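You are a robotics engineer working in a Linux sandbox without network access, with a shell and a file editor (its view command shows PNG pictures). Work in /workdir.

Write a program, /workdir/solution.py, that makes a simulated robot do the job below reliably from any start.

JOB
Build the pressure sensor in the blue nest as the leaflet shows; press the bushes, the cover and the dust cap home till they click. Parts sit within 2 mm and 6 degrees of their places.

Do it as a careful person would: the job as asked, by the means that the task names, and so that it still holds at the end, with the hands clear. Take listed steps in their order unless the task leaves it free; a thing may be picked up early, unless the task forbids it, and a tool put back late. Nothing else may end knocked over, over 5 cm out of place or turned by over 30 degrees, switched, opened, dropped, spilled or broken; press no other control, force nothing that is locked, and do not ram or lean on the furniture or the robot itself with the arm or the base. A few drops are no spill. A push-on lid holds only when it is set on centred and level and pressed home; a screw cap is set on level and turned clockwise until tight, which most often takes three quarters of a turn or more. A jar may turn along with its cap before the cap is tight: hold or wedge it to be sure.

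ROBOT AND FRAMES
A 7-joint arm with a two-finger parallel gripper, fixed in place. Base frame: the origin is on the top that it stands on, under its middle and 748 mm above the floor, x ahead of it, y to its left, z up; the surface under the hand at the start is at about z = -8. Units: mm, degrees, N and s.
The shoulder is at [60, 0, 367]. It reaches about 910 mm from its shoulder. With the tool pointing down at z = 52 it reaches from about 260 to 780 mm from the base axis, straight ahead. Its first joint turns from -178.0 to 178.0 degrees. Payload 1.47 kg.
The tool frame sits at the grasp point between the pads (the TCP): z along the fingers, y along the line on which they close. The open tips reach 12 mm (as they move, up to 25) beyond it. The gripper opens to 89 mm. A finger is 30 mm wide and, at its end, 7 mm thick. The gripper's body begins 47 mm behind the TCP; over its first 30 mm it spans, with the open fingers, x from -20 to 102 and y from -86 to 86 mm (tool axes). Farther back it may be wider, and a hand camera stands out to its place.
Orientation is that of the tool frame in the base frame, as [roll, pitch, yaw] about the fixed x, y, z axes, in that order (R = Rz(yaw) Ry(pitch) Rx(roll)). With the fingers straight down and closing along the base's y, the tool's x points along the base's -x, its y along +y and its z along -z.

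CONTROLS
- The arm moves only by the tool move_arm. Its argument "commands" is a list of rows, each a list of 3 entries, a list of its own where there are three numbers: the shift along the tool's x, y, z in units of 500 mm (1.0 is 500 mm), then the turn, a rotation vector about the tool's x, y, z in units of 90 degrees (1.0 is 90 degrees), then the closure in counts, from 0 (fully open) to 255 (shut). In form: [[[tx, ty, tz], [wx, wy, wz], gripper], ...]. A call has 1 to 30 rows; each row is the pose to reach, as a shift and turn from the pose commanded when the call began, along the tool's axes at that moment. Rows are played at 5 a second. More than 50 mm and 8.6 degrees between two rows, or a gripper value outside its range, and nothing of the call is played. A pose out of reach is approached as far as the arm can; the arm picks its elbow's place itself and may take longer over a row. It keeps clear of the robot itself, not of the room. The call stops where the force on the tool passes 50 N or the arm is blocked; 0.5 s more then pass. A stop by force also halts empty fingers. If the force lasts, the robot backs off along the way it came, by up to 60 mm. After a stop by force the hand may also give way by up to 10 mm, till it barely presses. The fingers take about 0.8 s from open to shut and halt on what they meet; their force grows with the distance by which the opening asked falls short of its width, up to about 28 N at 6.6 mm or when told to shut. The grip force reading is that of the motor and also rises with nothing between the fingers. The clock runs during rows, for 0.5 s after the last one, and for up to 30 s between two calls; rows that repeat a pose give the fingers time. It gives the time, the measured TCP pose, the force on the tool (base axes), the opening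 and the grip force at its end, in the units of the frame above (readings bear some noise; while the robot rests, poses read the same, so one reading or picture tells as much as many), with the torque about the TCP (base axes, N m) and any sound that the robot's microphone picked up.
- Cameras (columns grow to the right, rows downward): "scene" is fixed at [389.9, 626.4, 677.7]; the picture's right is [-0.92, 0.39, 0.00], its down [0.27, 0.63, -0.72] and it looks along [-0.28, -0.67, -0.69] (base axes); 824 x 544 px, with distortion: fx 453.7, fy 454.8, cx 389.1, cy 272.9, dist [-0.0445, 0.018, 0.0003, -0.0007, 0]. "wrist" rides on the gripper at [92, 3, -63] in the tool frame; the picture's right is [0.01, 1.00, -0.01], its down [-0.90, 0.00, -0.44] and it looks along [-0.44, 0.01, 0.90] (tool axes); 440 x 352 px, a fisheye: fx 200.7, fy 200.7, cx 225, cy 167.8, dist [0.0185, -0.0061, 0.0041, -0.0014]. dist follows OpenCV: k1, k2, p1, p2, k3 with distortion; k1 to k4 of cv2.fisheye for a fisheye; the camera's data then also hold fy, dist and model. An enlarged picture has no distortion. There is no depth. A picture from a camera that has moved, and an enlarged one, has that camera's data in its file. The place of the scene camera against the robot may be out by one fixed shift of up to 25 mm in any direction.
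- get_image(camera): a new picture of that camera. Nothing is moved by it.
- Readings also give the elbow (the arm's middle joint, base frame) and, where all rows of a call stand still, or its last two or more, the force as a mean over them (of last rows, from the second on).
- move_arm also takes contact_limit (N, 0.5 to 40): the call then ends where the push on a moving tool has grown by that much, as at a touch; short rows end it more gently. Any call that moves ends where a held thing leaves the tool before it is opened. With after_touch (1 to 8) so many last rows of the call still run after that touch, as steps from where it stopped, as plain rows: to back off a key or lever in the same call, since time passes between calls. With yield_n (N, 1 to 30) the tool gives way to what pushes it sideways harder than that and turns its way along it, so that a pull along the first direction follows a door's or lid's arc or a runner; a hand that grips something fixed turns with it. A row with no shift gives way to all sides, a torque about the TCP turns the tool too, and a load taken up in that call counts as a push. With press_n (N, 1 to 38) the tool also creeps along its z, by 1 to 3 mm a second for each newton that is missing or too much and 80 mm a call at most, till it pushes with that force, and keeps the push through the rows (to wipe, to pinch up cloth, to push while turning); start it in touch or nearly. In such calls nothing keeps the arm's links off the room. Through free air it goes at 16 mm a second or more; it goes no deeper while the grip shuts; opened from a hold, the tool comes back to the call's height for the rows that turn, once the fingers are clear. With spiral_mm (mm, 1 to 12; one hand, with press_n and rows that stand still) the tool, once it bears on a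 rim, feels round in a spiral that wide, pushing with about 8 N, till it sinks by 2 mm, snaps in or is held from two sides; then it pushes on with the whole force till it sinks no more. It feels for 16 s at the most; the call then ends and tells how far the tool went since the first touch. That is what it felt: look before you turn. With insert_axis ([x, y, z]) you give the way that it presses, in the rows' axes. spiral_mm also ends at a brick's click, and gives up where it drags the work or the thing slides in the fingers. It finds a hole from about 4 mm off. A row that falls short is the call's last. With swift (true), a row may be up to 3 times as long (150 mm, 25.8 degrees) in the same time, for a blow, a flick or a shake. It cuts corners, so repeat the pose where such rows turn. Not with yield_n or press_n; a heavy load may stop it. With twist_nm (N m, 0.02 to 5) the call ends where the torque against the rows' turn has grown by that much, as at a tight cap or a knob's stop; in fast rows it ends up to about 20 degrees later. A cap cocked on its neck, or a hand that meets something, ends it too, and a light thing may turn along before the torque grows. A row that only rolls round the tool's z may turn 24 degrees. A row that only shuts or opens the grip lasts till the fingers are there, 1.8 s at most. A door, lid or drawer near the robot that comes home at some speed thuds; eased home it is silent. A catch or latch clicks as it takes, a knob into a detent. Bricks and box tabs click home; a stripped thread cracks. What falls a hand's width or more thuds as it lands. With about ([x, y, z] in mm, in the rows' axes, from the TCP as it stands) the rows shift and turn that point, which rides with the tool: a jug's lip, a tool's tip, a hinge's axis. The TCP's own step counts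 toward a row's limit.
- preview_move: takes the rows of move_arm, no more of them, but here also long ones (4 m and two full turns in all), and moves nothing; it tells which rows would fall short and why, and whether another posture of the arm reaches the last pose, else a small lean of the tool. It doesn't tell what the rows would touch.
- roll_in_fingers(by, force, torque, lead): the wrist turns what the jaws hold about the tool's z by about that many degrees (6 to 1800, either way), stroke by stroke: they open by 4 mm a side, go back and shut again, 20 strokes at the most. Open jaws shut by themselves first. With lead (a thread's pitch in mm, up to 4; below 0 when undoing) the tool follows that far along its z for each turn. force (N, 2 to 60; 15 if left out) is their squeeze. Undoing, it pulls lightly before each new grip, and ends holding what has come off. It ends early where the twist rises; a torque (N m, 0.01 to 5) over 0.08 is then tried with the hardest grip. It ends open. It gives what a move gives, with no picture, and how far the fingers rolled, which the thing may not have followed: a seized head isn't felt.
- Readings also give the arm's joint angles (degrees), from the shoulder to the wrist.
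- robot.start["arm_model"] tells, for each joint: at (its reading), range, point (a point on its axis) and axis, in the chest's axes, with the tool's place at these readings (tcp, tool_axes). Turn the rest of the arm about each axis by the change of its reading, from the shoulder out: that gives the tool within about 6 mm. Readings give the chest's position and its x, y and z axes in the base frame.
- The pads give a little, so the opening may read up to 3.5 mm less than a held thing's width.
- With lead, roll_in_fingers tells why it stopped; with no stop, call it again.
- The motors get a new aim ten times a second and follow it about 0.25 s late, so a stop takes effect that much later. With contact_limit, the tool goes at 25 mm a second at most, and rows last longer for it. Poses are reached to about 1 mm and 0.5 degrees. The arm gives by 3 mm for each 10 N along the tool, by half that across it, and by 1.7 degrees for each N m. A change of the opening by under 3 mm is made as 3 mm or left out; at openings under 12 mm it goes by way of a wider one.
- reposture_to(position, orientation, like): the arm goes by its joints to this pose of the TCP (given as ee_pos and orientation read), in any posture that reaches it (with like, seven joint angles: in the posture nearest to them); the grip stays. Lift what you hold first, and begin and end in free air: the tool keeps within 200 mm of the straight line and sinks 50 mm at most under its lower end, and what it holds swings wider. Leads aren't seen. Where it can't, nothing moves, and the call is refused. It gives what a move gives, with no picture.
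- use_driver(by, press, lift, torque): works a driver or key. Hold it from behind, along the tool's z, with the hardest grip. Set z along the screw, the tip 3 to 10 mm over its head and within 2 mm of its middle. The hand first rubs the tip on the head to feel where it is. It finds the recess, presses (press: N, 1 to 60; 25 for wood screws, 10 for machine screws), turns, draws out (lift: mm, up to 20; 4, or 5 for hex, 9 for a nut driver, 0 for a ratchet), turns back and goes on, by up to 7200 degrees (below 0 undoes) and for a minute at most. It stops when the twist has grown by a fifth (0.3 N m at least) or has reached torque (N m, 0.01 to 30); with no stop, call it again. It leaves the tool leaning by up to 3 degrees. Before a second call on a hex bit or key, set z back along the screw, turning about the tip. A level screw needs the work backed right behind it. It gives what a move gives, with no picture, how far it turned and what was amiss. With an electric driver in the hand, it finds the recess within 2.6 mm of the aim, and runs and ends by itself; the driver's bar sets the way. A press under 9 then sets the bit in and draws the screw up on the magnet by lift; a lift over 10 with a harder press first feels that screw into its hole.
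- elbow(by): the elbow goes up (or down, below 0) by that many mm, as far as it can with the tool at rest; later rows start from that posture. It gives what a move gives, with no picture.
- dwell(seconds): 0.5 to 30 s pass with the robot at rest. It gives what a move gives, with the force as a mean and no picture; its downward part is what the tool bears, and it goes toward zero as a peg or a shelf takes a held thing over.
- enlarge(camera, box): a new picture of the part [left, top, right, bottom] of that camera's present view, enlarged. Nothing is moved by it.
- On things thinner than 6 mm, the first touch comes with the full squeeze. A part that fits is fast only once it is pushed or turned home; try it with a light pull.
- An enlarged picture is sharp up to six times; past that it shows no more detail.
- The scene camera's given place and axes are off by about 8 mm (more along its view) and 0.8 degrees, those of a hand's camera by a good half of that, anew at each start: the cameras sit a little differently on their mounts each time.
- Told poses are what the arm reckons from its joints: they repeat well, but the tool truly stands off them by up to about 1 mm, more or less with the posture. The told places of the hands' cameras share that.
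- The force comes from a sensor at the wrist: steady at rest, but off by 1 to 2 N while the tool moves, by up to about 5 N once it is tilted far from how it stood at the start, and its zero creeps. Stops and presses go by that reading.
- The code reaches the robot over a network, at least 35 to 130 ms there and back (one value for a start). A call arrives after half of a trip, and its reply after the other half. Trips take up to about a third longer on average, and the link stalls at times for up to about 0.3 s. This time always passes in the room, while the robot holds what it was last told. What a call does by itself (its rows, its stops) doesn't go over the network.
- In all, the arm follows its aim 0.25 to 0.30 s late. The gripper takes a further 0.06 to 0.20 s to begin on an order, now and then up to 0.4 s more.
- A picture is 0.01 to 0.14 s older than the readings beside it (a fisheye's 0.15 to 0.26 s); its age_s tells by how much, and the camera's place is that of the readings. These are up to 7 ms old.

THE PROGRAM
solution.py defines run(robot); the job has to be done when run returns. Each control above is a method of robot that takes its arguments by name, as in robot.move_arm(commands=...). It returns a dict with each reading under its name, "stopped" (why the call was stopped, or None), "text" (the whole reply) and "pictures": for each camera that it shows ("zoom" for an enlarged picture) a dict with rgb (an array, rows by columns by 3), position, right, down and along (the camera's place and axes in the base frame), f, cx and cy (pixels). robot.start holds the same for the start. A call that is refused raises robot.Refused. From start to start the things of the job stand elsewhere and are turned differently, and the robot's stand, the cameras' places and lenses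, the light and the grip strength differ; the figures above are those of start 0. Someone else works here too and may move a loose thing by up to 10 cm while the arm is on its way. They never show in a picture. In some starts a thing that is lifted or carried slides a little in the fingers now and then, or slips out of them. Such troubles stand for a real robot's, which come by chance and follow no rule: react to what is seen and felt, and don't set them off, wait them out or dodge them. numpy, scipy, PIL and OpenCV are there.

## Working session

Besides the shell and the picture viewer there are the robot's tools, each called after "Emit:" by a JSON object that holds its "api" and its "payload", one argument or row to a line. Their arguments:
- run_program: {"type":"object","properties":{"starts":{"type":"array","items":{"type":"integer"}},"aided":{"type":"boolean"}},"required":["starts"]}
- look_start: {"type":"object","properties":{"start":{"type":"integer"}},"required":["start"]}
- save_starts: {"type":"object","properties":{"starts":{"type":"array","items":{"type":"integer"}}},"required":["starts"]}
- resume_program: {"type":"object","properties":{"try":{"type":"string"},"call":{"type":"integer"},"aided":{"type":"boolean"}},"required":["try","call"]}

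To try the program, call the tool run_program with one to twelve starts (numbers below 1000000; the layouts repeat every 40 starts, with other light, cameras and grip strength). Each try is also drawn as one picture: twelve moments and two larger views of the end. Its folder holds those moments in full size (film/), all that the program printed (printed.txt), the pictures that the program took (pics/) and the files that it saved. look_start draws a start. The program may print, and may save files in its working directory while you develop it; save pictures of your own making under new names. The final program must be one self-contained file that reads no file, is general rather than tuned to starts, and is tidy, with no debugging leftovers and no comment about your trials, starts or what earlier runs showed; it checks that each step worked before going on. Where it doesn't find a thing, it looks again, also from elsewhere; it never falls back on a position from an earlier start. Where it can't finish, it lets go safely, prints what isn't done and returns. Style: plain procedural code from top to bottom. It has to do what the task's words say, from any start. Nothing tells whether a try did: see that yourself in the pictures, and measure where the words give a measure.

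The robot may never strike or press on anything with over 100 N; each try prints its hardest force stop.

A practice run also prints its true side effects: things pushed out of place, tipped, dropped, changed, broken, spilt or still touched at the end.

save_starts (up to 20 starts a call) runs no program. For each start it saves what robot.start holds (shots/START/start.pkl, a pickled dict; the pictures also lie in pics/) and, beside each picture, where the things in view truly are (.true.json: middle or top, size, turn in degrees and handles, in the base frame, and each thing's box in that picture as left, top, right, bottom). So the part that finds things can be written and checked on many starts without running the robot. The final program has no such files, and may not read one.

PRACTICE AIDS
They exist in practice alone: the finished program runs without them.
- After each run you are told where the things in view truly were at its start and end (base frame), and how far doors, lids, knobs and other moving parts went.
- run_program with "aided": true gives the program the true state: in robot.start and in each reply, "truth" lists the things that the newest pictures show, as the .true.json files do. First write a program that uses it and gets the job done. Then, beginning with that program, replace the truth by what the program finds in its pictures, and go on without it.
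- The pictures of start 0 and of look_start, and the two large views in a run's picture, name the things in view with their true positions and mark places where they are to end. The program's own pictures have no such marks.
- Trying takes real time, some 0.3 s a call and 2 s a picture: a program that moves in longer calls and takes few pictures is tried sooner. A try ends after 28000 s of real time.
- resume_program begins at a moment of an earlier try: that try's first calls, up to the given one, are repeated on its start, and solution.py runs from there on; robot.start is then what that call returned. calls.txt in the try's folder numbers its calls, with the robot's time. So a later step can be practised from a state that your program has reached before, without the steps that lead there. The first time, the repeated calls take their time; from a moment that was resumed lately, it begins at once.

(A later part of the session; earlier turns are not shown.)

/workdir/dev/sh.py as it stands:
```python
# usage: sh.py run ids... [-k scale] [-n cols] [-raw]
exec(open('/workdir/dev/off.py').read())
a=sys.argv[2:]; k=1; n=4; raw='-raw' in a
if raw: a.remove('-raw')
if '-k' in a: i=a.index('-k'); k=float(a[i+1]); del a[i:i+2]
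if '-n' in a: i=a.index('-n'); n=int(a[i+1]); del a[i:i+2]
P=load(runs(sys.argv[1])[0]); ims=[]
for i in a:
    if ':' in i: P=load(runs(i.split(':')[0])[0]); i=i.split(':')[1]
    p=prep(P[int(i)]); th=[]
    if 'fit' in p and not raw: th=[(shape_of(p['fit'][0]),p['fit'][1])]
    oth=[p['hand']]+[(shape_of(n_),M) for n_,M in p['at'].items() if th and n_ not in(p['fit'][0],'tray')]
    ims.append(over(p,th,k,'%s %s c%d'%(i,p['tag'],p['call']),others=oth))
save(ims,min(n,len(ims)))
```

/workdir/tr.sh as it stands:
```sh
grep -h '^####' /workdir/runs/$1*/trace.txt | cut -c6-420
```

Emit:
{"api": "run_program", "payload": {
  "starts": [83,84,85,86,87,88,89,90],
  "aided": true
}}

```text
start 83: the program ran to its end; ended at 749 s after 540 calls; force stops 0; side effects: none; picture: runs/029_start83/film.png
truly, at the start (base frame, mm): open housing middle [333.0, 357.0, 6.0], turned 43.0 degrees; contact block middle [451.0, 376.0, 3.0], turned 143.0 degrees; circuit board middle [561.0, 387.0, 1.0], turned 166.0 degrees; gel ring middle [572.0, 209.0, 13.0], turned -7.0 degrees; cover gasket middle [667.0, 273.0, 11.0], turned -19.0 degrees; stem seal middle [624.0, 202.0, 11.0], turned -5.0 degrees; stem cover middle [171.0, 224.0, 17.0], turned -96.0 degrees; flanged bush middle [621.0, 35.0, 2.0], turned -76.0 degrees; flanged bush middle [792.0, 189.0, 2.0], turned -27.0 degrees; dust cap middle [561.0, 53.0, 1.0], turned -175.0 degrees; leaflet middle [355.0, 583.0, 126.0], turned -10.0 degrees; kitting board middle [575.0, 253.0, 2.0], turned -7.0 degrees
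truly, at the end (base frame, mm): 
LOST housing 0.0 [335. 254.  18.]
Not done: the seal could not be fitted, nor what follows it.
real 891 cpu 141

start 84: the program ran to its end; ended at 886 s after 617 calls; force stops 0; side effects: none; picture: runs/029_start84/film.png
truly, at the start (base frame, mm): open housing middle [76.0, 306.0, 10.0], turned 87.0 degrees; contact block middle [155.0, 433.0, 7.0], turned 37.0 degrees; circuit board middle [482.0, 118.0, 5.0], turned -115.0 degrees; gel ring middle [562.0, 290.0, 17.0], turned -2.0 degrees; cover gasket middle [645.0, 359.0, 15.0], turned -8.0 degrees; stem seal middle [613.0, 288.0, 15.0], turned 175.0 degrees; stem cover middle [47.0, 430.0, 21.0], turned -107.0 degrees; flanged bush middle [134.0, 374.0, 6.0], turned -152.0 degrees; flanged bush middle [284.0, 418.0, 6.0], turned -70.0 degrees; dust cap middle [357.0, 361.0, 5.0], turned 18.0 degrees; leaflet middle [120.0, 594.0, 130.0], turned -3.0 degrees
truly, at the end (base frame, mm): open housing middle [252.0, 274.0, 22.0], turned 0.0 degrees; cover gasket middle [252.0, 288.0, 28.0], turned 0.0 degrees; stem seal middle [253.0, 288.0, 56.0], turned -121.0 degrees; stem cover middle [252.0, 287.0, 54.0], turned 180.0 degrees; flanged bush middle [211.0, 287.0, 19.0], turned 132.0 degrees; flanged bush middle [293.0, 287.0, 19.0], turned -103.0 degrees; dust cap middle [252.0, 287.0, 72.0], turned 34.0 degrees; leaflet middle [120.0, 594.0, 130.0], turned -3.0 degrees; kitting board middle [562.0, 336.0, 6.0], turned -1.0 degrees
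The sensor is built.
real 1047 cpu 66

start 85: the program ran to its end; ended at 702 s after 497 calls; force stops 0; side effects: none; picture: runs/029_start85/film.png
truly, at the start (base frame, mm): open housing middle [357.0, 8.0, 7.0], turned -169.0 degrees; contact block middle [446.0, -483.0, 3.0], turned 62.0 degrees; circuit board middle [319.0, -388.0, 2.0], turned -36.0 degrees; gel ring middle [502.0, -400.0, 13.0], turned -62.0 degrees; cover gasket middle [597.0, -432.0, 11.0], turned 129.0 degrees; stem seal middle [526.0, -443.0, 11.0], turned -81.0 degrees; stem cover middle [251.0, 87.0, 17.0], turned 127.0 degrees; flanged bush middle [769.0, -275.0, 3.0], turned -114.0 degrees; flanged bush middle [275.0, -283.0, 3.0], turned -158.0 degrees; dust cap middle [551.0, -384.0, 10.0], turned 144.0 degrees; kitting board middle [538.0, -378.0, 3.0], turned -62.0 degrees
truly, at the end (base frame, mm): open housing middle [354.0, -162.0, 19.0], turned -51.0 degrees; cover gasket middle [364.0, -154.0, 24.0], turned 129.0 degrees; stem seal middle [364.0, -154.0, 51.0], turned -56.0 degrees; stem cover middle [363.0, -154.0, 49.0], turned -51.0 degrees; flanged bush middle [389.0, -185.0, 16.0], turned 163.0 degrees; flanged bush middle [338.0, -124.0, 16.0], turned -149.0 degrees; dust cap middle [363.0, -154.0, 67.0], turned 169.0 degrees; leaflet middle [578.0, 113.0, 127.0], turned -47.0 degrees; kitting board middle [538.0, -378.0, 3.0], turned -62.0 degrees
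The sensor is built.
real 815 cpu 79

start 86: the program ran to its end; ended at 361 s after 334 calls; force stops 0; side effects: none; picture: runs/029_start86/film.png
truly, at the start (base frame, mm): open housing middle [182.0, 114.0, 4.0], turned 14.0 degrees; contact block middle [658.0, 106.0, 0.0], turned 107.0 degrees; circuit board middle [567.0, 77.0, -2.0], turned 91.0 degrees; gel ring middle [606.0, 301.0, 10.0], turned -19.0 degrees; cover gasket middle [712.0, 348.0, 8.0], turned 167.0 degrees; stem seal middle [655.0, 283.0, 8.0], turned 173.0 degrees; stem cover middle [85.0, 349.0, 15.0], turned -137.0 degrees; flanged bush middle [202.0, 270.0, -1.0], turned 69.0 degrees; flanged bush middle [768.0, 221.0, -1.0], turned 131.0 degrees; dust cap middle [568.0, 325.0, 7.0], turned 13.0 degrees
truly, at the end (base frame, mm): open housing middle [182.0, 114.0, 4.0], turned 14.0 degrees; contact block middle [658.0, 106.0, 0.0], turned 107.0 degrees; circuit board middle [567.0, 77.0, -2.0], turned 91.0 degrees; gel ring middle [606.0, 301.0, 10.0], turned -19.0 degrees; cover gasket middle [712.0, 348.0, 8.0], turned 167.0 degrees; stem seal middle [655.0, 283.0, 8.0], turned 173.0 degrees; stem cover middle [85.0, 349.0, 15.0], turned -137.0 degrees; flanged bush middle [202.0, 270.0, -1.0], turned 69.0 degrees; flanged bush middle [768.0, 221.0, -1.0], turned 131.0 degrees; dust cap middle [568.0, 325.0, 7.0], turned 13.0 degrees
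Not done: the housing could not be fitted, nor what follows it.
real 424 cpu 76

start 87: the program ran to its end; ended at 678 s after 490 calls; force stops 0; side effects: none; picture: runs/029_start87/film.png
truly, at the start (base frame, mm): open housing middle [267.0, 420.0, 12.0], turned -98.0 degrees; contact block middle [409.0, 395.0, 9.0], turned -98.0 degrees; circuit board middle [693.0, 141.0, 7.0], turned 33.0 degrees; gel ring middle [597.0, 245.0, 19.0], turned -5.0 degrees; cover gasket middle [679.0, 314.0, 17.0], turned 13.0 degrees; stem seal middle [647.0, 240.0, 17.0], turned 155.0 degrees; stem cover middle [190.0, 244.0, 23.0], turned -100.0 degrees; flanged bush middle [607.0, 385.0, 8.0], turned 120.0 degrees; flanged bush middle [665.0, 18.0, 8.0], turned 26.0 degrees; dust cap middle [768.0, 436.0, 8.0], turned 7.0 degrees
truly, at the end (base frame, mm): open housing middle [356.0, 254.0, 24.0], turned -2.0 degrees; cover gasket middle [357.0, 267.0, 30.0], turned 178.0 degrees; stem seal middle [357.0, 267.0, 58.0], turned -177.0 degrees; stem cover middle [356.0, 267.0, 55.0], turned 178.0 degrees; flanged bush middle [316.0, 268.0, 22.0], turned 93.0 degrees; flanged bush middle [397.0, 265.0, 22.0], turned 22.0 degrees; dust cap middle [356.0, 267.0, 74.0], turned 10.0 degrees; kitting board middle [599.0, 288.0, 9.0], turned -5.0 degrees; leaflet middle [407.0, 604.0, 132.0], turned 3.0 degrees
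LOST gasket 0.0 [679. 313.  67.]
The sensor is built.
real 756 cpu 51

start 88: the program ran to its end; ended at 596 s after 447 calls; force stops 0; side effects: none; picture: runs/029_start88/film.png
truly, at the start (base frame, mm): open housing middle [392.0, -20.0, 7.0], turned -57.0 degrees; contact block middle [809.0, -248.0, 3.0], turned -37.0 degrees; circuit board middle [547.0, -21.0, 1.0], turned 126.0 degrees; gel ring middle [593.0, -356.0, 14.0], turned -64.0 degrees; cover gasket middle [697.0, -394.0, 11.0], turned -68.0 degrees; stem seal middle [616.0, -404.0, 11.0], turned 109.0 degrees; stem cover middle [249.0, 116.0, 18.0], turned -134.0 degrees; flanged bush middle [403.0, -260.0, 2.0], turned -83.0 degrees; flanged bush middle [659.0, -161.0, 2.0], turned -25.0 degrees; dust cap middle [333.0, -328.0, 2.0], turned 28.0 degrees; leaflet middle [759.0, 99.0, 126.0], turned -48.0 degrees
truly, at the end (base frame, mm): open housing middle [466.0, -148.0, 19.0], turned -48.0 degrees; contact block middle [461.0, -152.0, 30.0], turned 132.0 degrees; circuit board middle [480.0, -135.0, 35.0], turned -48.0 degrees; gel ring middle [480.0, -135.0, 33.0], turned 3.0 degrees; cover gasket middle [697.0, -394.0, 11.0], turned -68.0 degrees; stem seal middle [616.0, -404.0, 11.0], turned 109.0 degrees; stem cover middle [249.0, 116.0, 18.0], turned -134.0 degrees; flanged bush middle [448.0, -107.0, 16.0], turned -100.0 degrees; flanged bush middle [505.0, -171.0, 16.0], turned -55.0 degrees; dust cap middle [333.0, -328.0, 2.0], turned 28.0 degrees; kitting board middle [632.0, -335.0, 3.0], turned -64.0 degrees
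Not done: the gasket could not be fitted, nor what follows it.
real 687 cpu 155

start 89: the program ran to its end; ended at 584 s after 441 calls; force stops 0; side effects: none; picture: runs/029_start89/film.png
truly, at the start (base frame, mm): open housing middle [232.0, 214.0, 3.0], turned 2.0 degrees; contact block middle [349.0, 108.0, 0.0], turned 121.0 degrees; circuit board middle [432.0, 40.0, -2.0], turned 75.0 degrees; gel ring middle [534.0, -252.0, 9.0], turned -33.0 degrees; cover gasket middle [633.0, -239.0, 7.0], turned -41.0 degrees; stem seal middle [573.0, -277.0, 7.0], turned -46.0 degrees; stem cover middle [37.0, 287.0, 13.0], turned -142.0 degrees; flanged bush middle [404.0, -67.0, 0.0], turned -146.0 degrees; flanged bush middle [302.0, -248.0, 0.0], turned 162.0 degrees; dust cap middle [610.0, -43.0, -1.0], turned 40.0 degrees; kitting board middle [554.0, -218.0, 0.0], turned -33.0 degrees; leaflet middle [605.0, 236.0, 124.0], turned -40.0 degrees
truly, at the end (base frame, mm): open housing middle [319.0, -6.0, 14.0], turned -42.0 degrees; cover gasket middle [328.0, 3.0, 20.0], turned -42.0 degrees; stem seal middle [328.0, 3.0, 45.0], turned -12.0 degrees; stem cover middle [327.0, 3.0, 43.0], turned 138.0 degrees; flanged bush middle [300.0, 28.0, 12.0], turned -169.0 degrees; flanged bush middle [355.0, -21.0, 12.0], turned 161.0 degrees; dust cap middle [327.0, 3.0, 59.0], turned 44.0 degrees; leaflet middle [605.0, 236.0, 124.0], turned -40.0 degrees; kitting board middle [554.0, -218.0, 0.0], turned -33.0 degrees
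The sensor is built.
real 675 cpu 47

start 90: the program ran to its end; ended at 778 s after 538 calls; force stops 0; side effects: none; picture: runs/029_start90/film.png
truly, at the start (base frame, mm): open housing middle [250.0, 152.0, 9.0], turned 47.0 degrees; contact block middle [406.0, -223.0, 6.0], turned -27.0 degrees; circuit board middle [469.0, 120.0, 4.0], turned -141.0 degrees; gel ring middle [593.0, -147.0, 16.0], turned -59.0 degrees; cover gasket middle [704.0, -175.0, 14.0], turned -43.0 degrees; stem seal middle [620.0, -191.0, 14.0], turned -75.0 degrees; stem cover middle [286.0, 340.0, 20.0], turned 115.0 degrees; flanged bush middle [375.0, 144.0, 5.0], turned -82.0 degrees; flanged bush middle [461.0, -250.0, 5.0], turned -86.0 degrees; dust cap middle [535.0, -75.0, 13.0], turned -35.0 degrees; leaflet middle [671.0, 239.0, 129.0], turned -42.0 degrees
truly, at the end (base frame, mm): open housing middle [398.0, -11.0, 25.0], turned -46.0 degrees; cover gasket middle [408.0, -2.0, 32.0], turned -46.0 degrees; stem seal middle [688.0, -163.0, 6.0], turned 137.0 degrees; stem cover middle [405.0, -4.0, 58.0], turned 134.0 degrees; flanged bush middle [379.0, 28.0, 23.0], turned -155.0 degrees; flanged bush middle [436.0, -32.0, 23.0], turned -100.0 degrees; dust cap middle [535.0, -75.0, 13.0], turned -34.0 degrees; kitting board middle [630.0, -122.0, 5.0], turned -58.0 degrees
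LOST cover 0.0 [404. 133.  58.]
Not done: the seal could not be fitted, nor what follows it.
real 976 cpu 144
```

```bash
cd /workdir && for s in 83:seal 88:gasket 86:housing; do echo "---- $s"; sh tr.sh 029_start${s%:*} | sed -n "/STEP ${s#*:}/,\$p" | cut -c1-170 | head -14; done; echo ---- 90;  sh tr.sh 029_start90 | sed -n "/STEP cover/,\$p" | cut -c1-170 | head -60; for r in runs/029*; do grep -h "TRAY\|FOUND" $r/trace.txt | tr '\n' ' '; echo; done
```

```text
---- 83:seal
== STEP seal call 423
  see [113] 1.0 lean 0.0 err [0.4 0.5 0. ] tilt 0
seal misfit [293.8 -42.4   0. ] t 567.0
  see [114] 1.0 lean 0.0 err [0.3 0.4 0. ] tilt 0
  at grip [0.2, 0.0, 0.2] -0.07 slant 0
  grip 25.5 24.8 [-0.5 -0.2  0.1]
  held 115 [-0.31  0.02 -0.07  0.62 -0.44 -0.05] 0.89
  held 116 [-0.01  0.02  0.01  0.21 -0.03 -0.09] 0.88
  seat 117 [-0.05 -0.06 -0.03] -0.01 0.65
  down (0, 0) [  0.38   0.42 -22.57] [ 0.1  0.1 -0.1] [0.4, 0.0, 0.0]
  see [118] 1.0 lean 0.4 err [-0.1 -0.  -0.4] tilt 1
  seat 119 [-0.05 -0.11  0.07] 0.01 0.8
seal misfit [ 0.2 22.2  0.4] t 597.8
  press 12 1.45 [-2.8, -2.1, 11.8] False 0.0
---- 88:gasket
== STEP gasket call 282
  see [77] 0.99 lean 0.0 err [0.5 0.4 0.7] tilt 0
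gasket misfit [337.4 -13.8  19.2] t 387.6
   rec 79 board [(0, 0.1, -166), (15, 0.16, -114), (37, 0.29, -23), (59, 0.28, -22)]
   rec 79 seal [(0, 1.0, 126)]
  see [79] 1.0 lean 0.0 err [-0.2 -1.1 -1. ] tilt 0
   rec 80 gasket [(0, 0.98, 624)]
  see [80] 0.98 lean 0.0 err [0.7 0.6 0.1] tilt 0
  see [81] 0.99 lean 0.0 err [0.7 0.2 0.7] tilt 0
gasket misfit [337.7 -13.7  19.2] t 398.3
   rec 83 board [(0, 0.09, -173), (21, 0.13, -143), (37, 0.31, -16), (59, 0.27, -24)]
   rec 83 seal [(0, 1.0, 126)]
  see [83] 1.0 lean 0.0 err [-0.2 -0.9 -0.9] tilt 0
   rec 84 gasket [(0, 0.99, 634)]
---- 86:housing
== STEP housing call 52
  see [23] 0.75 lean 0.0 err [ 0.1  0.2 -0.1] tilt 0
housing misfit [212.6 -12.6  10.4] t 69.0
   rec 25 housing [(0, 0.15, -59)]
   rec 25 cover [(0, 0.19, -29)]
   rec 26 housing [(0, 0.49, 137)]
   rec 26 cover [(0, 0.36, 15)]
   rec 30 housing [(0, 0.7, 128)]
   rec 30 cover [(0, 0.16, -23)]
  see [30] 0.7 lean 0.2 err [ 0.4  0.4 -0.3] tilt 0
  see [31] 0.72 lean 0.0 err [ 0.4 -0.1 -0.3] tilt 0
housing misfit [212.4 -12.7  10.3] t 87.7
   rec 33 housing [(0, 0.15, -61)]
   rec 33 cover [(0, 0.17, -32)]
---- 90
== STEP cover call 290
  see [79] 0.81 lean 0.0 err [-0.2 -1.3  0.2] tilt 0
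cover misfit [363.8 -33.2  19. ] t 416.0
  see [80] 0.8 lean 0.0 err [-0.3 -1.   0.2] tilt 0
  at grip [0.2, -0.2, -0.4] 0.33 slant 0
  grip 51.9 52.0 [-0.3 -0.4 -0.4]
   ! 304 [406.4, 123.9, 86.4] the held thing left the tool; the commanded pose is now the measured one None
LOST cover 0.0 [404. 133.  58.]
  see [81] 0.01 lean 0.1 err [  24.1 -108.5    0.2] tilt 0
  see [82] 0.0 lean 0.1 err [  24.1 -108.5    0.2] tilt 0
   rec 84 housing [(0, 0.32, 17), (5, 0.34, 31), (37, 0.26, -36), (62, 0.14, -104)]
   rec 84 cover [(0, 0.86, 133)]
  see [84] 0.86 lean 0.1 err [ 0.3 -0.6  0.7] tilt 0
  see [85] 0.82 lean 0.0 err [-0.5 -0.7  0.1] tilt 0
cover misfit [247.6 -33.3  26.9] t 459.0
  see [86] 0.83 lean 0.0 err [-0.5 -0.4  0.1] tilt 0
  at grip [0.0, -0.3, -0.1] 0.13 slant 0
  grip 51.9 52.0 [-0.1  0.1 -0.3]
  held 87 [-0.38  0.07  0.01 -0.03  0.02  0.21] 0.78
  held 88 [-0.05  0.06  0.06  0.    0.04  0.05] 0.75
  seat 89 [-1.03 -0.23 -0.08] -0.78 0.79
  down (0, 0) [ 0.56  0.03 -0.99] [-0.1  0.2 -0.1] [0.3, -0.2, 0.3]
  see [90] 0.8 lean 0.6 err [-0.7 -1.   0.1] tilt 0
  seat 91 [-0.81  0.29  0.13] -0.56 0.59
cover misfit [0.4 1.6 0.6] t 489.6
   ! 350 [405.8, -4.9, 101.8] None snap
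  press 12 0.28 [-3.3, -0.2, 12.6] True 0.0
  see [92] 0.79 lean 0.3 err [-0.6 -0.9  0.5] tilt 0
  seat 93 [-0.2  -0.26 -0.19] -0.65 0.67
cover misfit [ 0.3 -0.2  0.4] t 503.7
== STEP seal call 356
  see [94] 0.99 lean 0.0 err [-1.4 -0.5 -0.3] tilt 0
seal misfit [284.8 -41.6   0. ] t 507.2
  see [95] 0.99 lean 0.0 err [-0.9 -0.3 -0.4] tilt 0
  at grip [0.0, -0.1, 0.0] -0.55 slant 0
  grip 24.9 24.8 [ 0.1 -0.   0.5]
  held 96 [-1.22  0.1   1.21 -0.43 -0.76 -0.08] 0.89
  held 97 [ 0.08 -0.03 -0.23 -0.24 -0.16  0.01] 0.88
  seat 98 [-0.2   0.02  0.17] -0.02 0.7
  down (0, 0) [  0.36  -0.2  -21.98] [0.1 0.2 0.2] [0.1, -0.1, 0.0]
  see [99] 0.99 lean 1.3 err [-1.8 -1.  -0.9] tilt 2
  seat 100 [ 0.37  0.25 -0.14] 0.02 0.8
seal misfit [ 0.3 21.8  1.3] t 538.3
  press 12 1.74 [-2.6, -0.3, 10.6] False 0.0
  press 19 1.24 [-5.6, 1.5, 18.1] False 0.0
  press 26 0.64 [-8.5, 0.1, 25.4] False 0.0
  press 26 -0.06 [-10.0, -0.2, 26.2] False 0.0
  press 26 -0.06 [-10.2, 0.0, 26.4] False 0.0
  seat 101 [-0.01  1.    0.02] -0.46 0.68
  press 12 19.87 [-3.6, -0.2, 12.8] False 17.6
  press 19 18.07 [-5.8, -0.2, 18.4] False 18.4
  press 26 4.37 [-5.2, -0.1, 18.1] False 18.0
  press 33 -0.33 [-10.5, -0.2, 32.8] False 18.8
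  press 33 -0.33 [-10.6, -0.3, 32.8] False 18.8
  see [102] 0.59 lean 0.0 err [ 24.6  -4.9 -90.7] tilt 15
  see [103] 0.41 lean 0.0 err [ 38.6  38.1 -76.7] tilt 5
   rec 105 board [(0, 0.2, -43), (16, 0.22, -36), (38, 0.3, -3), (62, 0.5, 47)]
   rec 105 seal [(0, 0.29, -6), (15, 0.22, -9), (36, 0.64, 32), (56, 0.69, 36)]
   rec 106 seal [(0, 0.63, 54), (16, 0.68, 58), (32, 0.57, 35), (63, 0.6, 35)]
   rec 107 seal [(0, 0.4, 3), (16, 0.49, 17), (34, 0.27, -9), (60, 0.38, 9)]
#### TRAY 0.71 #### FOUND [] 67.8 
#### TRAY 0.83 #### FOUND [] 76.5 
#### TRAY 0.73 #### FOUND [] 75.4 
#### TRAY 0.83 #### FOUND [] 65.7 
#### TRAY 0.82 #### FOUND [] 69.5 
#### TRAY 0.86 #### FOUND [] 74.9 
#### TRAY 0.83 #### FOUND [] 70.2 
#### TRAY 0.81 #### FOUND [] 73.9 
```

```bash
cd /workdir && sh tr.sh 029_start83 | sed -n "/STEP seal/,\$p" | cut -c1-170 | sed -n 14,34p; for s in 84 85 87 89; do echo "-- $s"; sh tr.sh 029_start$s | sed -n "/STEP seal/,/STEP cap/p" | grep "press\|misfit" | cut -c1-100; done; python3 dev/sh.py 029_start90 99 101 102 103 029_start83:118 120 121 122 -k 0.9 -n 4 -raw
```

```text
  press 12 1.45 [-2.8, -2.1, 11.8] False 0.0
  press 19 -0.05 [-7.4, -3.7, 19.1] False 0.0
  press 19 -0.05 [-7.5, -3.6, 18.9] False 0.0
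  seat 120 [-0.27 -0.28 -0.01] 0.01 0.64
  press 12 18.82 [-3.0, -2.9, 10.8] False 17.7
  press 19 5.72 [-3.6, -3.2, 12.3] False 17.7
  press 26 0.02 [-6.5, -5.8, 25.9] False 18.9
  press 26 0.02 [-6.5, -5.7, 25.8] False 18.4
  see [121] 0.56 lean 0.0 err [  7.1  14.8 -88.6] tilt 15
  see [122] 0.42 lean 0.0 err [ -7.9  44.8 -78.6] tilt 5
   rec 124 board [(0, 0.1, -106), (17, 0.18, -53), (41, 0.18, -47), (61, 0.3, -5)]
   rec 124 seal [(0, 0.23, -11), (16, 0.27, -4), (38, 0.38, 4), (59, 0.43, 9)]
   rec 125 seal [(0, 0.55, 39), (16, 0.58, 47), (36, 0.38, 13), (62, 0.59, 39)]
   rec 126 seal [(0, 0.39, 4), (15, 0.43, 6), (34, 0.25, -11), (60, 0.38, 8)]
   rec 127 seal [(0, 0.26, -8), (15, 0.15, -16), (35, 0.38, -2), (60, 0.45, 16)]
   rec 128 seal [(0, 0.38, 3)]
   rec 129 seal [(0, 0.47, 13)]
   rec 131 board [(0, 0.12, -99), (17, 0.17, -63), (40, 0.22, -33), (62, 0.33, 1)]
   rec 131 seal [(0, 0.17, -18), (15, 0.24, -7), (37, 0.38, 4), (60, 0.42, 8)]
   rec 133 board [(0, 0.23, -55), (18, 0.24, -37), (37, 0.25, -26), (58, 0.52, 55)]
   rec 133 seal [(0, 0.21, -14), (15, 0.44, 4), (38, 0.6, 19), (57, 0.77, 43)]
-- 84
seal misfit [362.6 -41.2   0. ] t 498.6
seal misfit [ 0.5 21.5  0.3] t 531.9
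  press 12 1.47 [-2.6, -3.6, 14.0] False 0.0
  press 19 0.37 [-3.8, -4.0, 15.4] False 0.0
  press 19 0.07 [-4.0, -6.0, 19.7] False 0.0
  press 12 18.53 [-1.5, -1.3, 11.8] False 16.5
  press 19 18.23 [-3.7, -4.2, 20.5] False 18.0
  press 26 18.03 [-3.5, -5.9, 25.5] False 18.0
  press 33 17.93 [-4.9, -7.8, 33.1] False 18.5
  press 38 17.83 [-6.2, -9.7, 39.0] False 18.7
seal misfit [ 0.3 15.3 20.6] t 577.6
  press 12 0.07 [-2.9, -3.3, 11.2] False 0.0
  press 12 17.77 [-2.1, -2.1, 12.5] False 17.6
  press 19 17.47 [-2.0, -3.9, 17.6] False 18.0
  press 26 17.17 [-4.8, -6.3, 26.4] False 18.7
  press 33 16.87 [-6.4, -9.1, 35.2] False 20.0
  press 38 16.67 [-7.1, -9.7, 38.0] False 20.5
seal misfit [ 0.2 14.7 20.5] t 618.8
seal misfit [ 0.5 21.8  0.2] t 657.4
  press 12 1.07 [-0.6, -3.3, 10.1] False 0.0
  press 19 0.37 [-3.2, -4.1, 17.5] False 0.0
  press 19 0.17 [-3.3, -4.2, 18.3] False 0.0
  press 12 18.37 [-2.1, -2.0, 11.8] False 16.7
  press 19 18.17 [-3.3, -3.9, 17.4] False 17.6
  press 26 17.87 [-3.6, -6.7, 27.8] False 18.0
  press 33 17.77 [-5.1, -8.2, 32.9] False 18.5
  press 38 17.67 [-5.6, -9.7, 38.3] False 18.7
seal misfit [ 0.3 15.7 20.5] t 702.6
  press 12 0.07 [-3.1, -4.1, 14.0] False 0.0
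  press 12 18.18 [-2.1, -1.5, 12.9] False 17.6
  press 19 18.08 [-3.2, -3.6, 18.8] False 18.0
  press 26 17.88 [-4.3, -6.0, 27.1] False 18.5
  press 33 17.38 [-6.0, -8.1, 33.1] False 19.1
  press 38 17.18 [-6.0, -9.2, 36.2] False 20.0
seal misfit [ 0.4 15.4 21.4] t 746.0
seal misfit [ 0.7 21.9  0.3] t 785.4
  press 12 0.97 [-2.1, -1.9, 11.9] False 0.0
  press 12 0.87 [-2.2, -1.7, 11.8] False 0.0
  press 12 20.92 [-2.5, -3.3, 11.0] False 17.6
  press 19 13.32 [-4.0, -2.7, 13.0] False 17.6
  press 26 0.22 [-5.9, -6.0, 26.5] False 18.7
  press 26 0.32 [-5.8, -5.7, 24.9] False 18.7
seal misfit [0.2 0.2 0.3] t 825.5
-- 85
seal misfit [331.2 -39.2   0. ] t 572.0
seal misfit [ 0.6 21.7  0.3] t 602.9
  press 12 1.05 [-5.0, 2.3, 13.5] False 0.0
  press 19 0.15 [-6.6, 3.9, 19.2] False 0.0
  press 19 0.15 [-6.7, 3.6, 19.2] False 0.0
  press 12 14.87 [-3.5, 1.5, 10.3] False 16.5
  press 19 0.27 [-3.6, 2.4, 12.6] False 16.5
  press 19 0.17 [-4.4, 4.2, 19.3] False 17.3
seal misfit [ 0.2 -0.2  0.6] t 642.5
-- 87
seal misfit [292.2 -40.2   0. ] t 499.9
seal misfit [ 0.4 21.4  0.5] t 531.8
  press 12 1.87 [-3.4, -1.7, 12.2] False 0.0
  press 19 1.27 [-5.4, -3.7, 18.7] False 0.0
  press 26 0.47 [-7.5, -5.4, 25.4] False 0.0
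  press 26 0.47 [-7.8, -6.8, 26.3] False 0.0
  press 12 19.65 [-3.3, -2.8, 11.1] False 16.8
  press 19 16.55 [-5.1, -4.3, 17.2] False 17.2
  press 26 0.55 [-5.3, -4.6, 17.2] False 17.6
  press 26 0.25 [-7.4, -6.8, 25.8] False 17.9
seal misfit [ 0.1 -0.4  0.5] t 576.8
-- 89
seal misfit [371. -37.   0.] t 424.0
seal misfit [ 0.5 19.8  0.2] t 455.6
  press 12 1.48 [-3.8, 0.4, 12.8] False 0.0
  press 19 1.18 [-5.6, 0.5, 18.9] False 0.0
  press 26 -0.32 [-6.8, 0.4, 22.8] False 0.0
  press 26 -0.32 [-7.9, 0.7, 25.9] False 0.0
  press 12 17.36 [-1.7, 1.0, 11.6] False 15.2
  press 19 15.56 [-3.3, 1.5, 17.7] False 15.6
  press 26 10.66 [-2.9, 1.3, 16.0] False 15.6
  press 33 -0.64 [-7.2, -1.7, 35.2] False 16.3
  press 33 -0.64 [-7.2, -1.8, 35.2] False 16.3
seal misfit [0.3 0.9 7.2] t 502.1
  press 12 0.76 [-3.4, 0.4, 12.7] False 15.6
  press 12 0.66 [-3.4, 0.5, 12.8] False 15.6
seal misfit [ 0.2 -0.1  1.1] t 524.7
```

View /workdir/view/s.png

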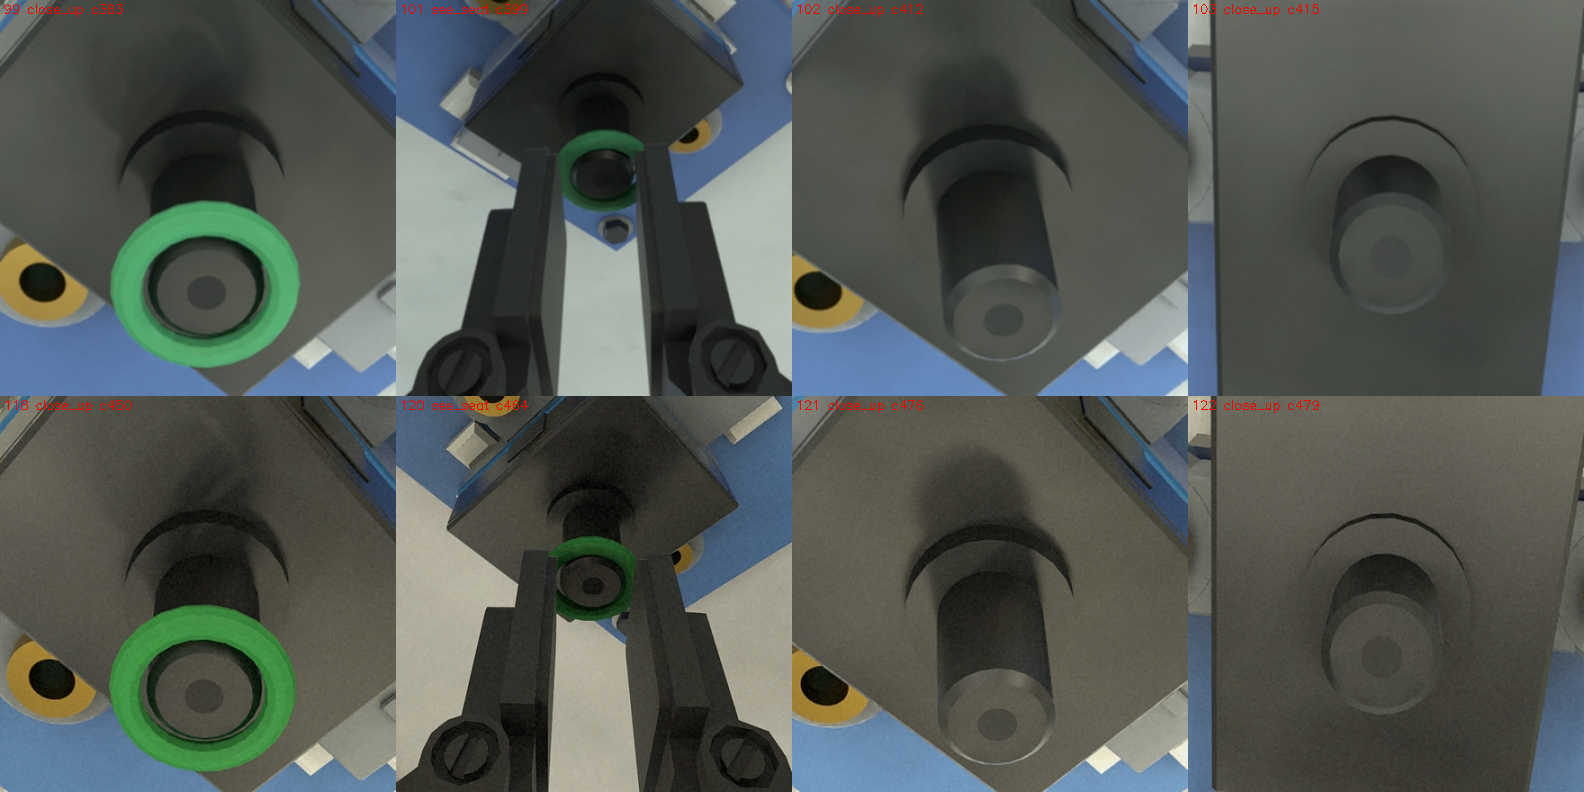

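```bash
cd /workdir && sh tr.sh 029_start84 | sed -n "/STEP seal/,/STEP cap/p" | grep -v "press" | cut -c1-100 | head -24; sed -n "/STEP seal/,/STEP cap/p" runs/029_start84/trace.txt | sed -n 34,75p | grep -v '^####' | cut -c1-190; ids=$(sh tr.sh 029_start84 | sed -n "/STEP seal/,/STEP cap/p" | grep -o "see \[[0-9]*\|seat [0-9]*" | grep -o "[0-9]*" | sed -n '4p;6p;7p;9p;10p'); python3 dev/sh.py 029_start84 $ids -k 0.8 -n 5 -raw
```

```text
== STEP seal call 350
  see [93] 1.0 lean 0.0 err [ 0.5 -1.  -0.6] tilt 0
seal misfit [362.6 -41.2   0. ] t 498.6
  see [94] 1.0 lean 0.0 err [ 0.7 -1.  -0.6] tilt 0
  at grip [0.3, 0.1, 0.6] -0.13 slant 0
  grip 24.7 24.4 [ 0.   0.3 -0.1]
  held 95 [-0.02  0.32  0.18 -0.74  0.07  0.03] 0.9
  held 96 [-0.29 -0.09  0.05 -0.21 -0.34  0.03] 0.87
  seat 97 [0.57 0.28 0.15] -0.19 0.64
  down (0, 0) [ -0.14  -0.28 -21.47] [-0.   0.2 -0.1] [0.2, 0.1, 0.7]
  see [98] 1.0 lean 0.3 err [ 0.5 -1.1 -1.1] tilt 0
  seat 99 [ 0.36  0.08 -0.03] 0.04 0.84
seal misfit [ 0.5 21.5  0.3] t 531.9
  seat 100 [0.31 0.73 0.16] 0.12 0.76
  see [101] 1.0 lean 20.5 err [ 1.  -1.1 -0.4] tilt 21
  seat 102 [ 0.28  0.2  -0.01] 0.04 0.84
seal misfit [ 0.3 15.3 20.6] t 577.6
  seat 103 [0.3  0.59 0.2 ] 0.01 0.79
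  see [104] 0.97 lean 20.5 err [ 0.3 -0.5 -0.9] tilt 21
  seat 105 [-0.29 -0.22  0.14] 0.14 0.84
seal misfit [ 0.2 14.7 20.5] t 618.8
  see [106] 1.0 lean 20.4 err [ 1.4 -0.3 -1. ] tilt 21
  at grip [0.3, 0.3, 0.4] -0.23 slant 20
  grip 24.7 24.4 [0.1 0.1 0.3]
379 534.1 mov [236.9, 275.2, 163.1] [179.9, 15.1, 56.1] F[0.3, 0.0, -0.1] w0.0 g21.7 j[55, 1, 2, 144, 0, 50, 1]   
380 535.6 rep [253.2, 286.9, 122.8] [-179.9, 0.2, 60.1] F[0.0, 0.0, 0.3] w0.0 g21.6 j[54, 3, 2, 154, 0, 23, -4]   
381 537.5 mov [252.5, 286.8, 106.3] [-179.9, 0.1, 60.0] F[0.0, 0.5, 0.0] w0.0 g21.3 j[54, 7, 2, 154, 0, 19, -4] {'contact_limit': 4}  
382 539.0 mov [252.8, 287.0, 104.2] [-179.9, 0.1, 60.0] F[0.2, 0.2, 0.5] w0.0 g21.4 j[54, 7, 2, 154, 0, 19, -4] {'contact_limit': 3} stopped in row 4: the force on the tool changed by as muc
383 541.3 mov [253.0, 287.5, 103.2] [-179.9, 0.2, 60.1] F[-2.6, -3.6, 14.0] w0.0 g22.1 j[54, 7, 2, 154, 0, 19, -4] {'press_n': 12}  
384 543.6 mov [252.7, 287.3, 102.1] [-179.8, 0.3, 60.1] F[-3.8, -4.0, 15.4] w0.0 g22.2 j[54, 8, 2, 154, 0, 18, -4] {'press_n': 19}  
385 545.9 mov [252.7, 287.4, 101.8] [-179.9, 0.2, 60.1] F[-4.0, -6.0, 19.7] w0.0 g21.7 j[54, 8, 2, 154, -1, 18, -4] {'press_n': 19}  
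386 547.6 mov [252.7, 287.0, 107.5] [-179.9, 0.1, 60.0] F[-0.1, -0.1, 0.0] w0.0 g21.8 j[54, 6, 2, 154, 0, 19, -4]   
387 548.7 mov [252.5, 286.6, 125.3] [-179.9, 0.1, 60.0] F[-0.1, 0.1, 0.0] w0.0 g21.7 j[53, 2, 3, 155, 0, 23, -4]   
388 550.2 mov [252.5, 286.6, 125.2] [-179.9, 0.1, 60.0] F[-0.1, 0.1, 0.0] w16.7 g0.0 j[54, 2, 3, 155, 0, 23, -4]   
389 552.6 rep [252.8, 287.3, 123.9] [-179.9, 0.1, 135.0] F[0.0, 0.4, 0.0] w16.7 g0.1 j[49, 3, 7, 154, -1, 23, -78]   
390 554.5 mov [252.7, 287.3, 107.1] [-179.9, 0.1, 134.9] F[-0.2, 0.3, 0.1] w16.7 g0.1 j[49, 6, 7, 154, -2, 19, -77] {'contact_limit': 4}  
392 555.9 mov [253.3, 287.6, 105.9] [-179.9, 0.1, 134.9] F[0.2, -0.1, 0.0] w16.7 g0.1 j[49, 7, 7, 154, -3, 19, -77]   
393 557.5 mov [253.4, 287.7, 102.9] [-179.9, 0.1, 134.9] F[0.0, -0.1, 0.5] w16.7 g0.0 j[54, 8, 2, 154, -1, 18, -78] {'contact_limit': 3} stopped in row 5: the force on the tool changed by as
394 559.8 mov [254.0, 288.9, 100.9] [-179.9, 0.0, 134.9] F[-1.5, -1.3, 11.8] w16.5 g0.0 j[54, 8, 2, 154, -1, 18, -78] {'press_n': 12}  
395 562.1 mov [254.3, 289.3, 100.6] [-179.8, 0.0, 134.9] F[-3.7, -4.2, 20.5] w18.0 g2.6 j[54, 8, 2, 154, -1, 18, -78] {'press_n': 19}  
396 564.4 mov [254.4, 289.4, 100.4] [-179.8, 0.1, 134.9] F[-3.5, -5.9, 25.5] w18.0 g3.2 j[54, 8, 2, 154, -1, 18, -78] {'press_n': 26}  
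397 566.7 mov [254.5, 289.7, 100.3] [-179.6, 0.1, 134.9] F[-4.9, -7.8, 33.1] w18.5 g4.3 j[54, 8, 2, 154, -1, 18, -78] {'press_n': 33}  
398 569.0 mov [254.7, 289.9, 100.2] [-179.5, 0.1, 134.9] F[-6.2, -9.7, 39.0] w18.7 g5.7 j[54, 9, 2, 153, -1, 19, -78] {'press_n': 38}  
399 571.2 mov [254.6, 289.2, 100.9] [-179.0, 0.1, 134.9] F[0.2, 0.4, 0.1] w23.5 g0.1 j[54, 8, 2, 153, -1, 20, -78]   
400 572.9 mov [252.4, 287.8, 97.8] [179.9, 0.1, 135.4] F[0.3, 0.5, 0.1] w23.5 g0.1 j[54, 8, 2, 154, -2, 17, -78]   
401 574.2 mov [253.2, 287.7, 123.7] [179.9, 0.1, 135.3] F[-0.2, 0.2, -0.1] w23.5 g0.1 j[53, 3, 3, 155, -1, 22, -79]   
402 576.7 rep [236.5, 275.9, 163.2] [179.9, 15.0, 56.1] F[-0.1, -0.1, 0.3] w23.5 g0.1 j[54, 1, 3, 144, 0, 50, 1]   
403 577.6 mov [236.5, 275.9, 163.1] [179.9, 15.0, 56.1] F[-0.2, 0.1, 0.4] w23.5 g0.0 j[54, 1, 3, 144, 0, 50, 1]   
406 579.8 mov [236.5, 275.9, 163.1] [179.9, 15.0, 56.1] F[0.3, -0.1, 0.3] w0.0 g23.1 j[54, 1, 3, 144, 0, 50, 1]   
407 581.3 rep [253.3, 286.7, 120.2] [179.9, 0.1, 29.9] F[-0.8, 0.3, 0.1] w0.0 g22.2 j[54, 4, 2, 154, 0, 22, 26]   
408 583.1 mov [253.0, 286.7, 103.4] [179.8, 0.0, 29.9] F[-0.2, 0.5, -0.1] w0.0 g21.9 j[54, 7, 2, 154, -1, 18, 27] {'contact_limit': 4}  
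409 584.5 mov [253.0, 287.1, 101.8] [179.8, 0.0, 29.9] F[-0.4, 0.4, 0.1] w0.0 g21.8 j[54, 8, 2, 154, -1, 18, 27] {'contact_limit': 3} stopped in row 3: the force on the tool changed by as mu
410 586.8 mov [253.1, 287.4, 101.8] [179.8, 0.0, 29.9] F[-2.9, -3.3, 11.2] w0.0 g22.0 j[54, 8, 2, 154, -1, 18, 27] {'press_n': 12}  
```

View /workdir/view/s.png

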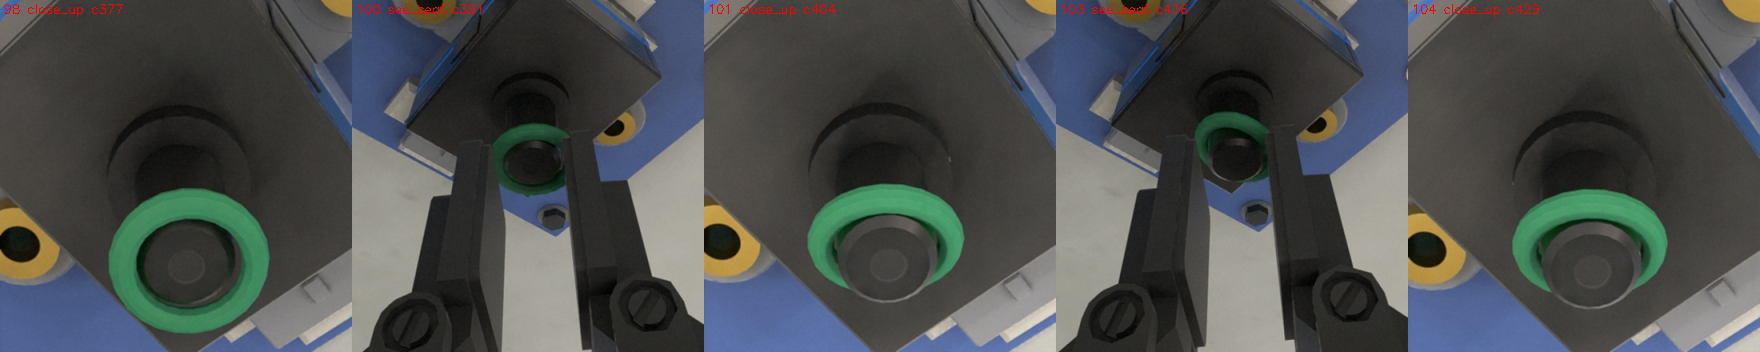

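```bash
cd /workdir && for r in 018_start49 019 020 021 022 023 024 025 026 027; do echo "--- $r"; sh tr.sh $r | sed -n '/STEP seal/,/STEP cap/p' | grep -v "held\|seat\|at grip" | cut -c1-130 | head -12; done 2>/dev/null | head -90; ls -t dev/*.py | head -5; cat dev/c1.py | head -40
```

```text
--- 018_start49
--- 019
--- 020
--- 021
== STEP seal call 88
  see [19] 1.0 lean 0.0 err [-0.5  0.2 -0.1] tilt 0
seal misfit [374.6 -37.2   0. ] t 494.7
  see [20] 0.99 lean 0.0 err [-0.8  0.  -0. ] tilt 0
  grip 22.2 21.9 [ 0.5 -0.1  0.5]
   settle [ 0.39 -0.46 -0.3 ] [ 0.18  0.08 -0.04]
   settle [-0.61  0.84 -0.4 ] [ 0.18  0.08 -0.04]
   settle [ 0.49 -0.46  1.1 ] [ 0.18  0.08 -0.04]
   settle [-0.41 -0.26 -0.4 ] [ 0.18  0.08 -0.04]
   settle [ 0.59  0.84 -0.5 ] [ 0.18  0.08 -0.04]
   settle [-0.71 -0.26  0.6 ] [ 0.18  0.08 -0.14]
  down (0, 0) [  0.27  -0.76 -19.81] [-0.2  0.1 -0. ] [0.0, 0.0, 0.5]
--- 022
--- 023
--- 024
--- 025
--- 026
--- 027
== STEP seal call 0
  see [0] 1.0 lean 0.0 err [-0.7  0.2 -0. ] tilt 0
seal misfit [374.5 -37.2   0. ] t 496.0
  see [1] 1.0 lean 0.0 err [-0.4  0.1 -0.1] tilt 0
  grip 22.2 21.9 [ 0.2 -0.2 -0.3]
  down (0, 0) [  0.61   0.05 -19.61] [0.2 0.1 0.1] [-0.1, 0.8, 0.6]
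  see [5] 1.0 lean 0.2 err [-1.6  0.2 -0.6] tilt 0
seal misfit [ 0.3 19.5  0.2] t 525.3
  press 12 [  0.72   0.28 -19.98] [-2.6, -0.4, 12.4] False 15.9
  press 19 [  1.13  -0.1  -18.68] [-4.7, -0.4, 18.5] False 15.9
  press 26 [  1.42   0.22 -17.98] [-6.9, -0.4, 25.6] False 16.7
  press 33 [  1.52   0.12 -17.78] [-7.3, -0.9, 30.6] False 16.7
dev/d3.py
dev/d2.py
dev/d1.py
dev/last.py
dev/harness.py
exec(open('/workdir/dev/off.py').read())
ims=[]
for r in runs('012'):
    P=load(r); print([p['tag'] for p in P][:14])
    V=[prep(p) for p in P if p['tag']=='calibrate']
    ims+=[p['rgb'] for p in P if p['tag']=='run'][:2]
    ims+=[over(V[2],[(S['shapes']['nest'],S['at']['nest'])]),over(V[-1],[V[-1]['hand']],gam=.6)]
save(ims,4)
```

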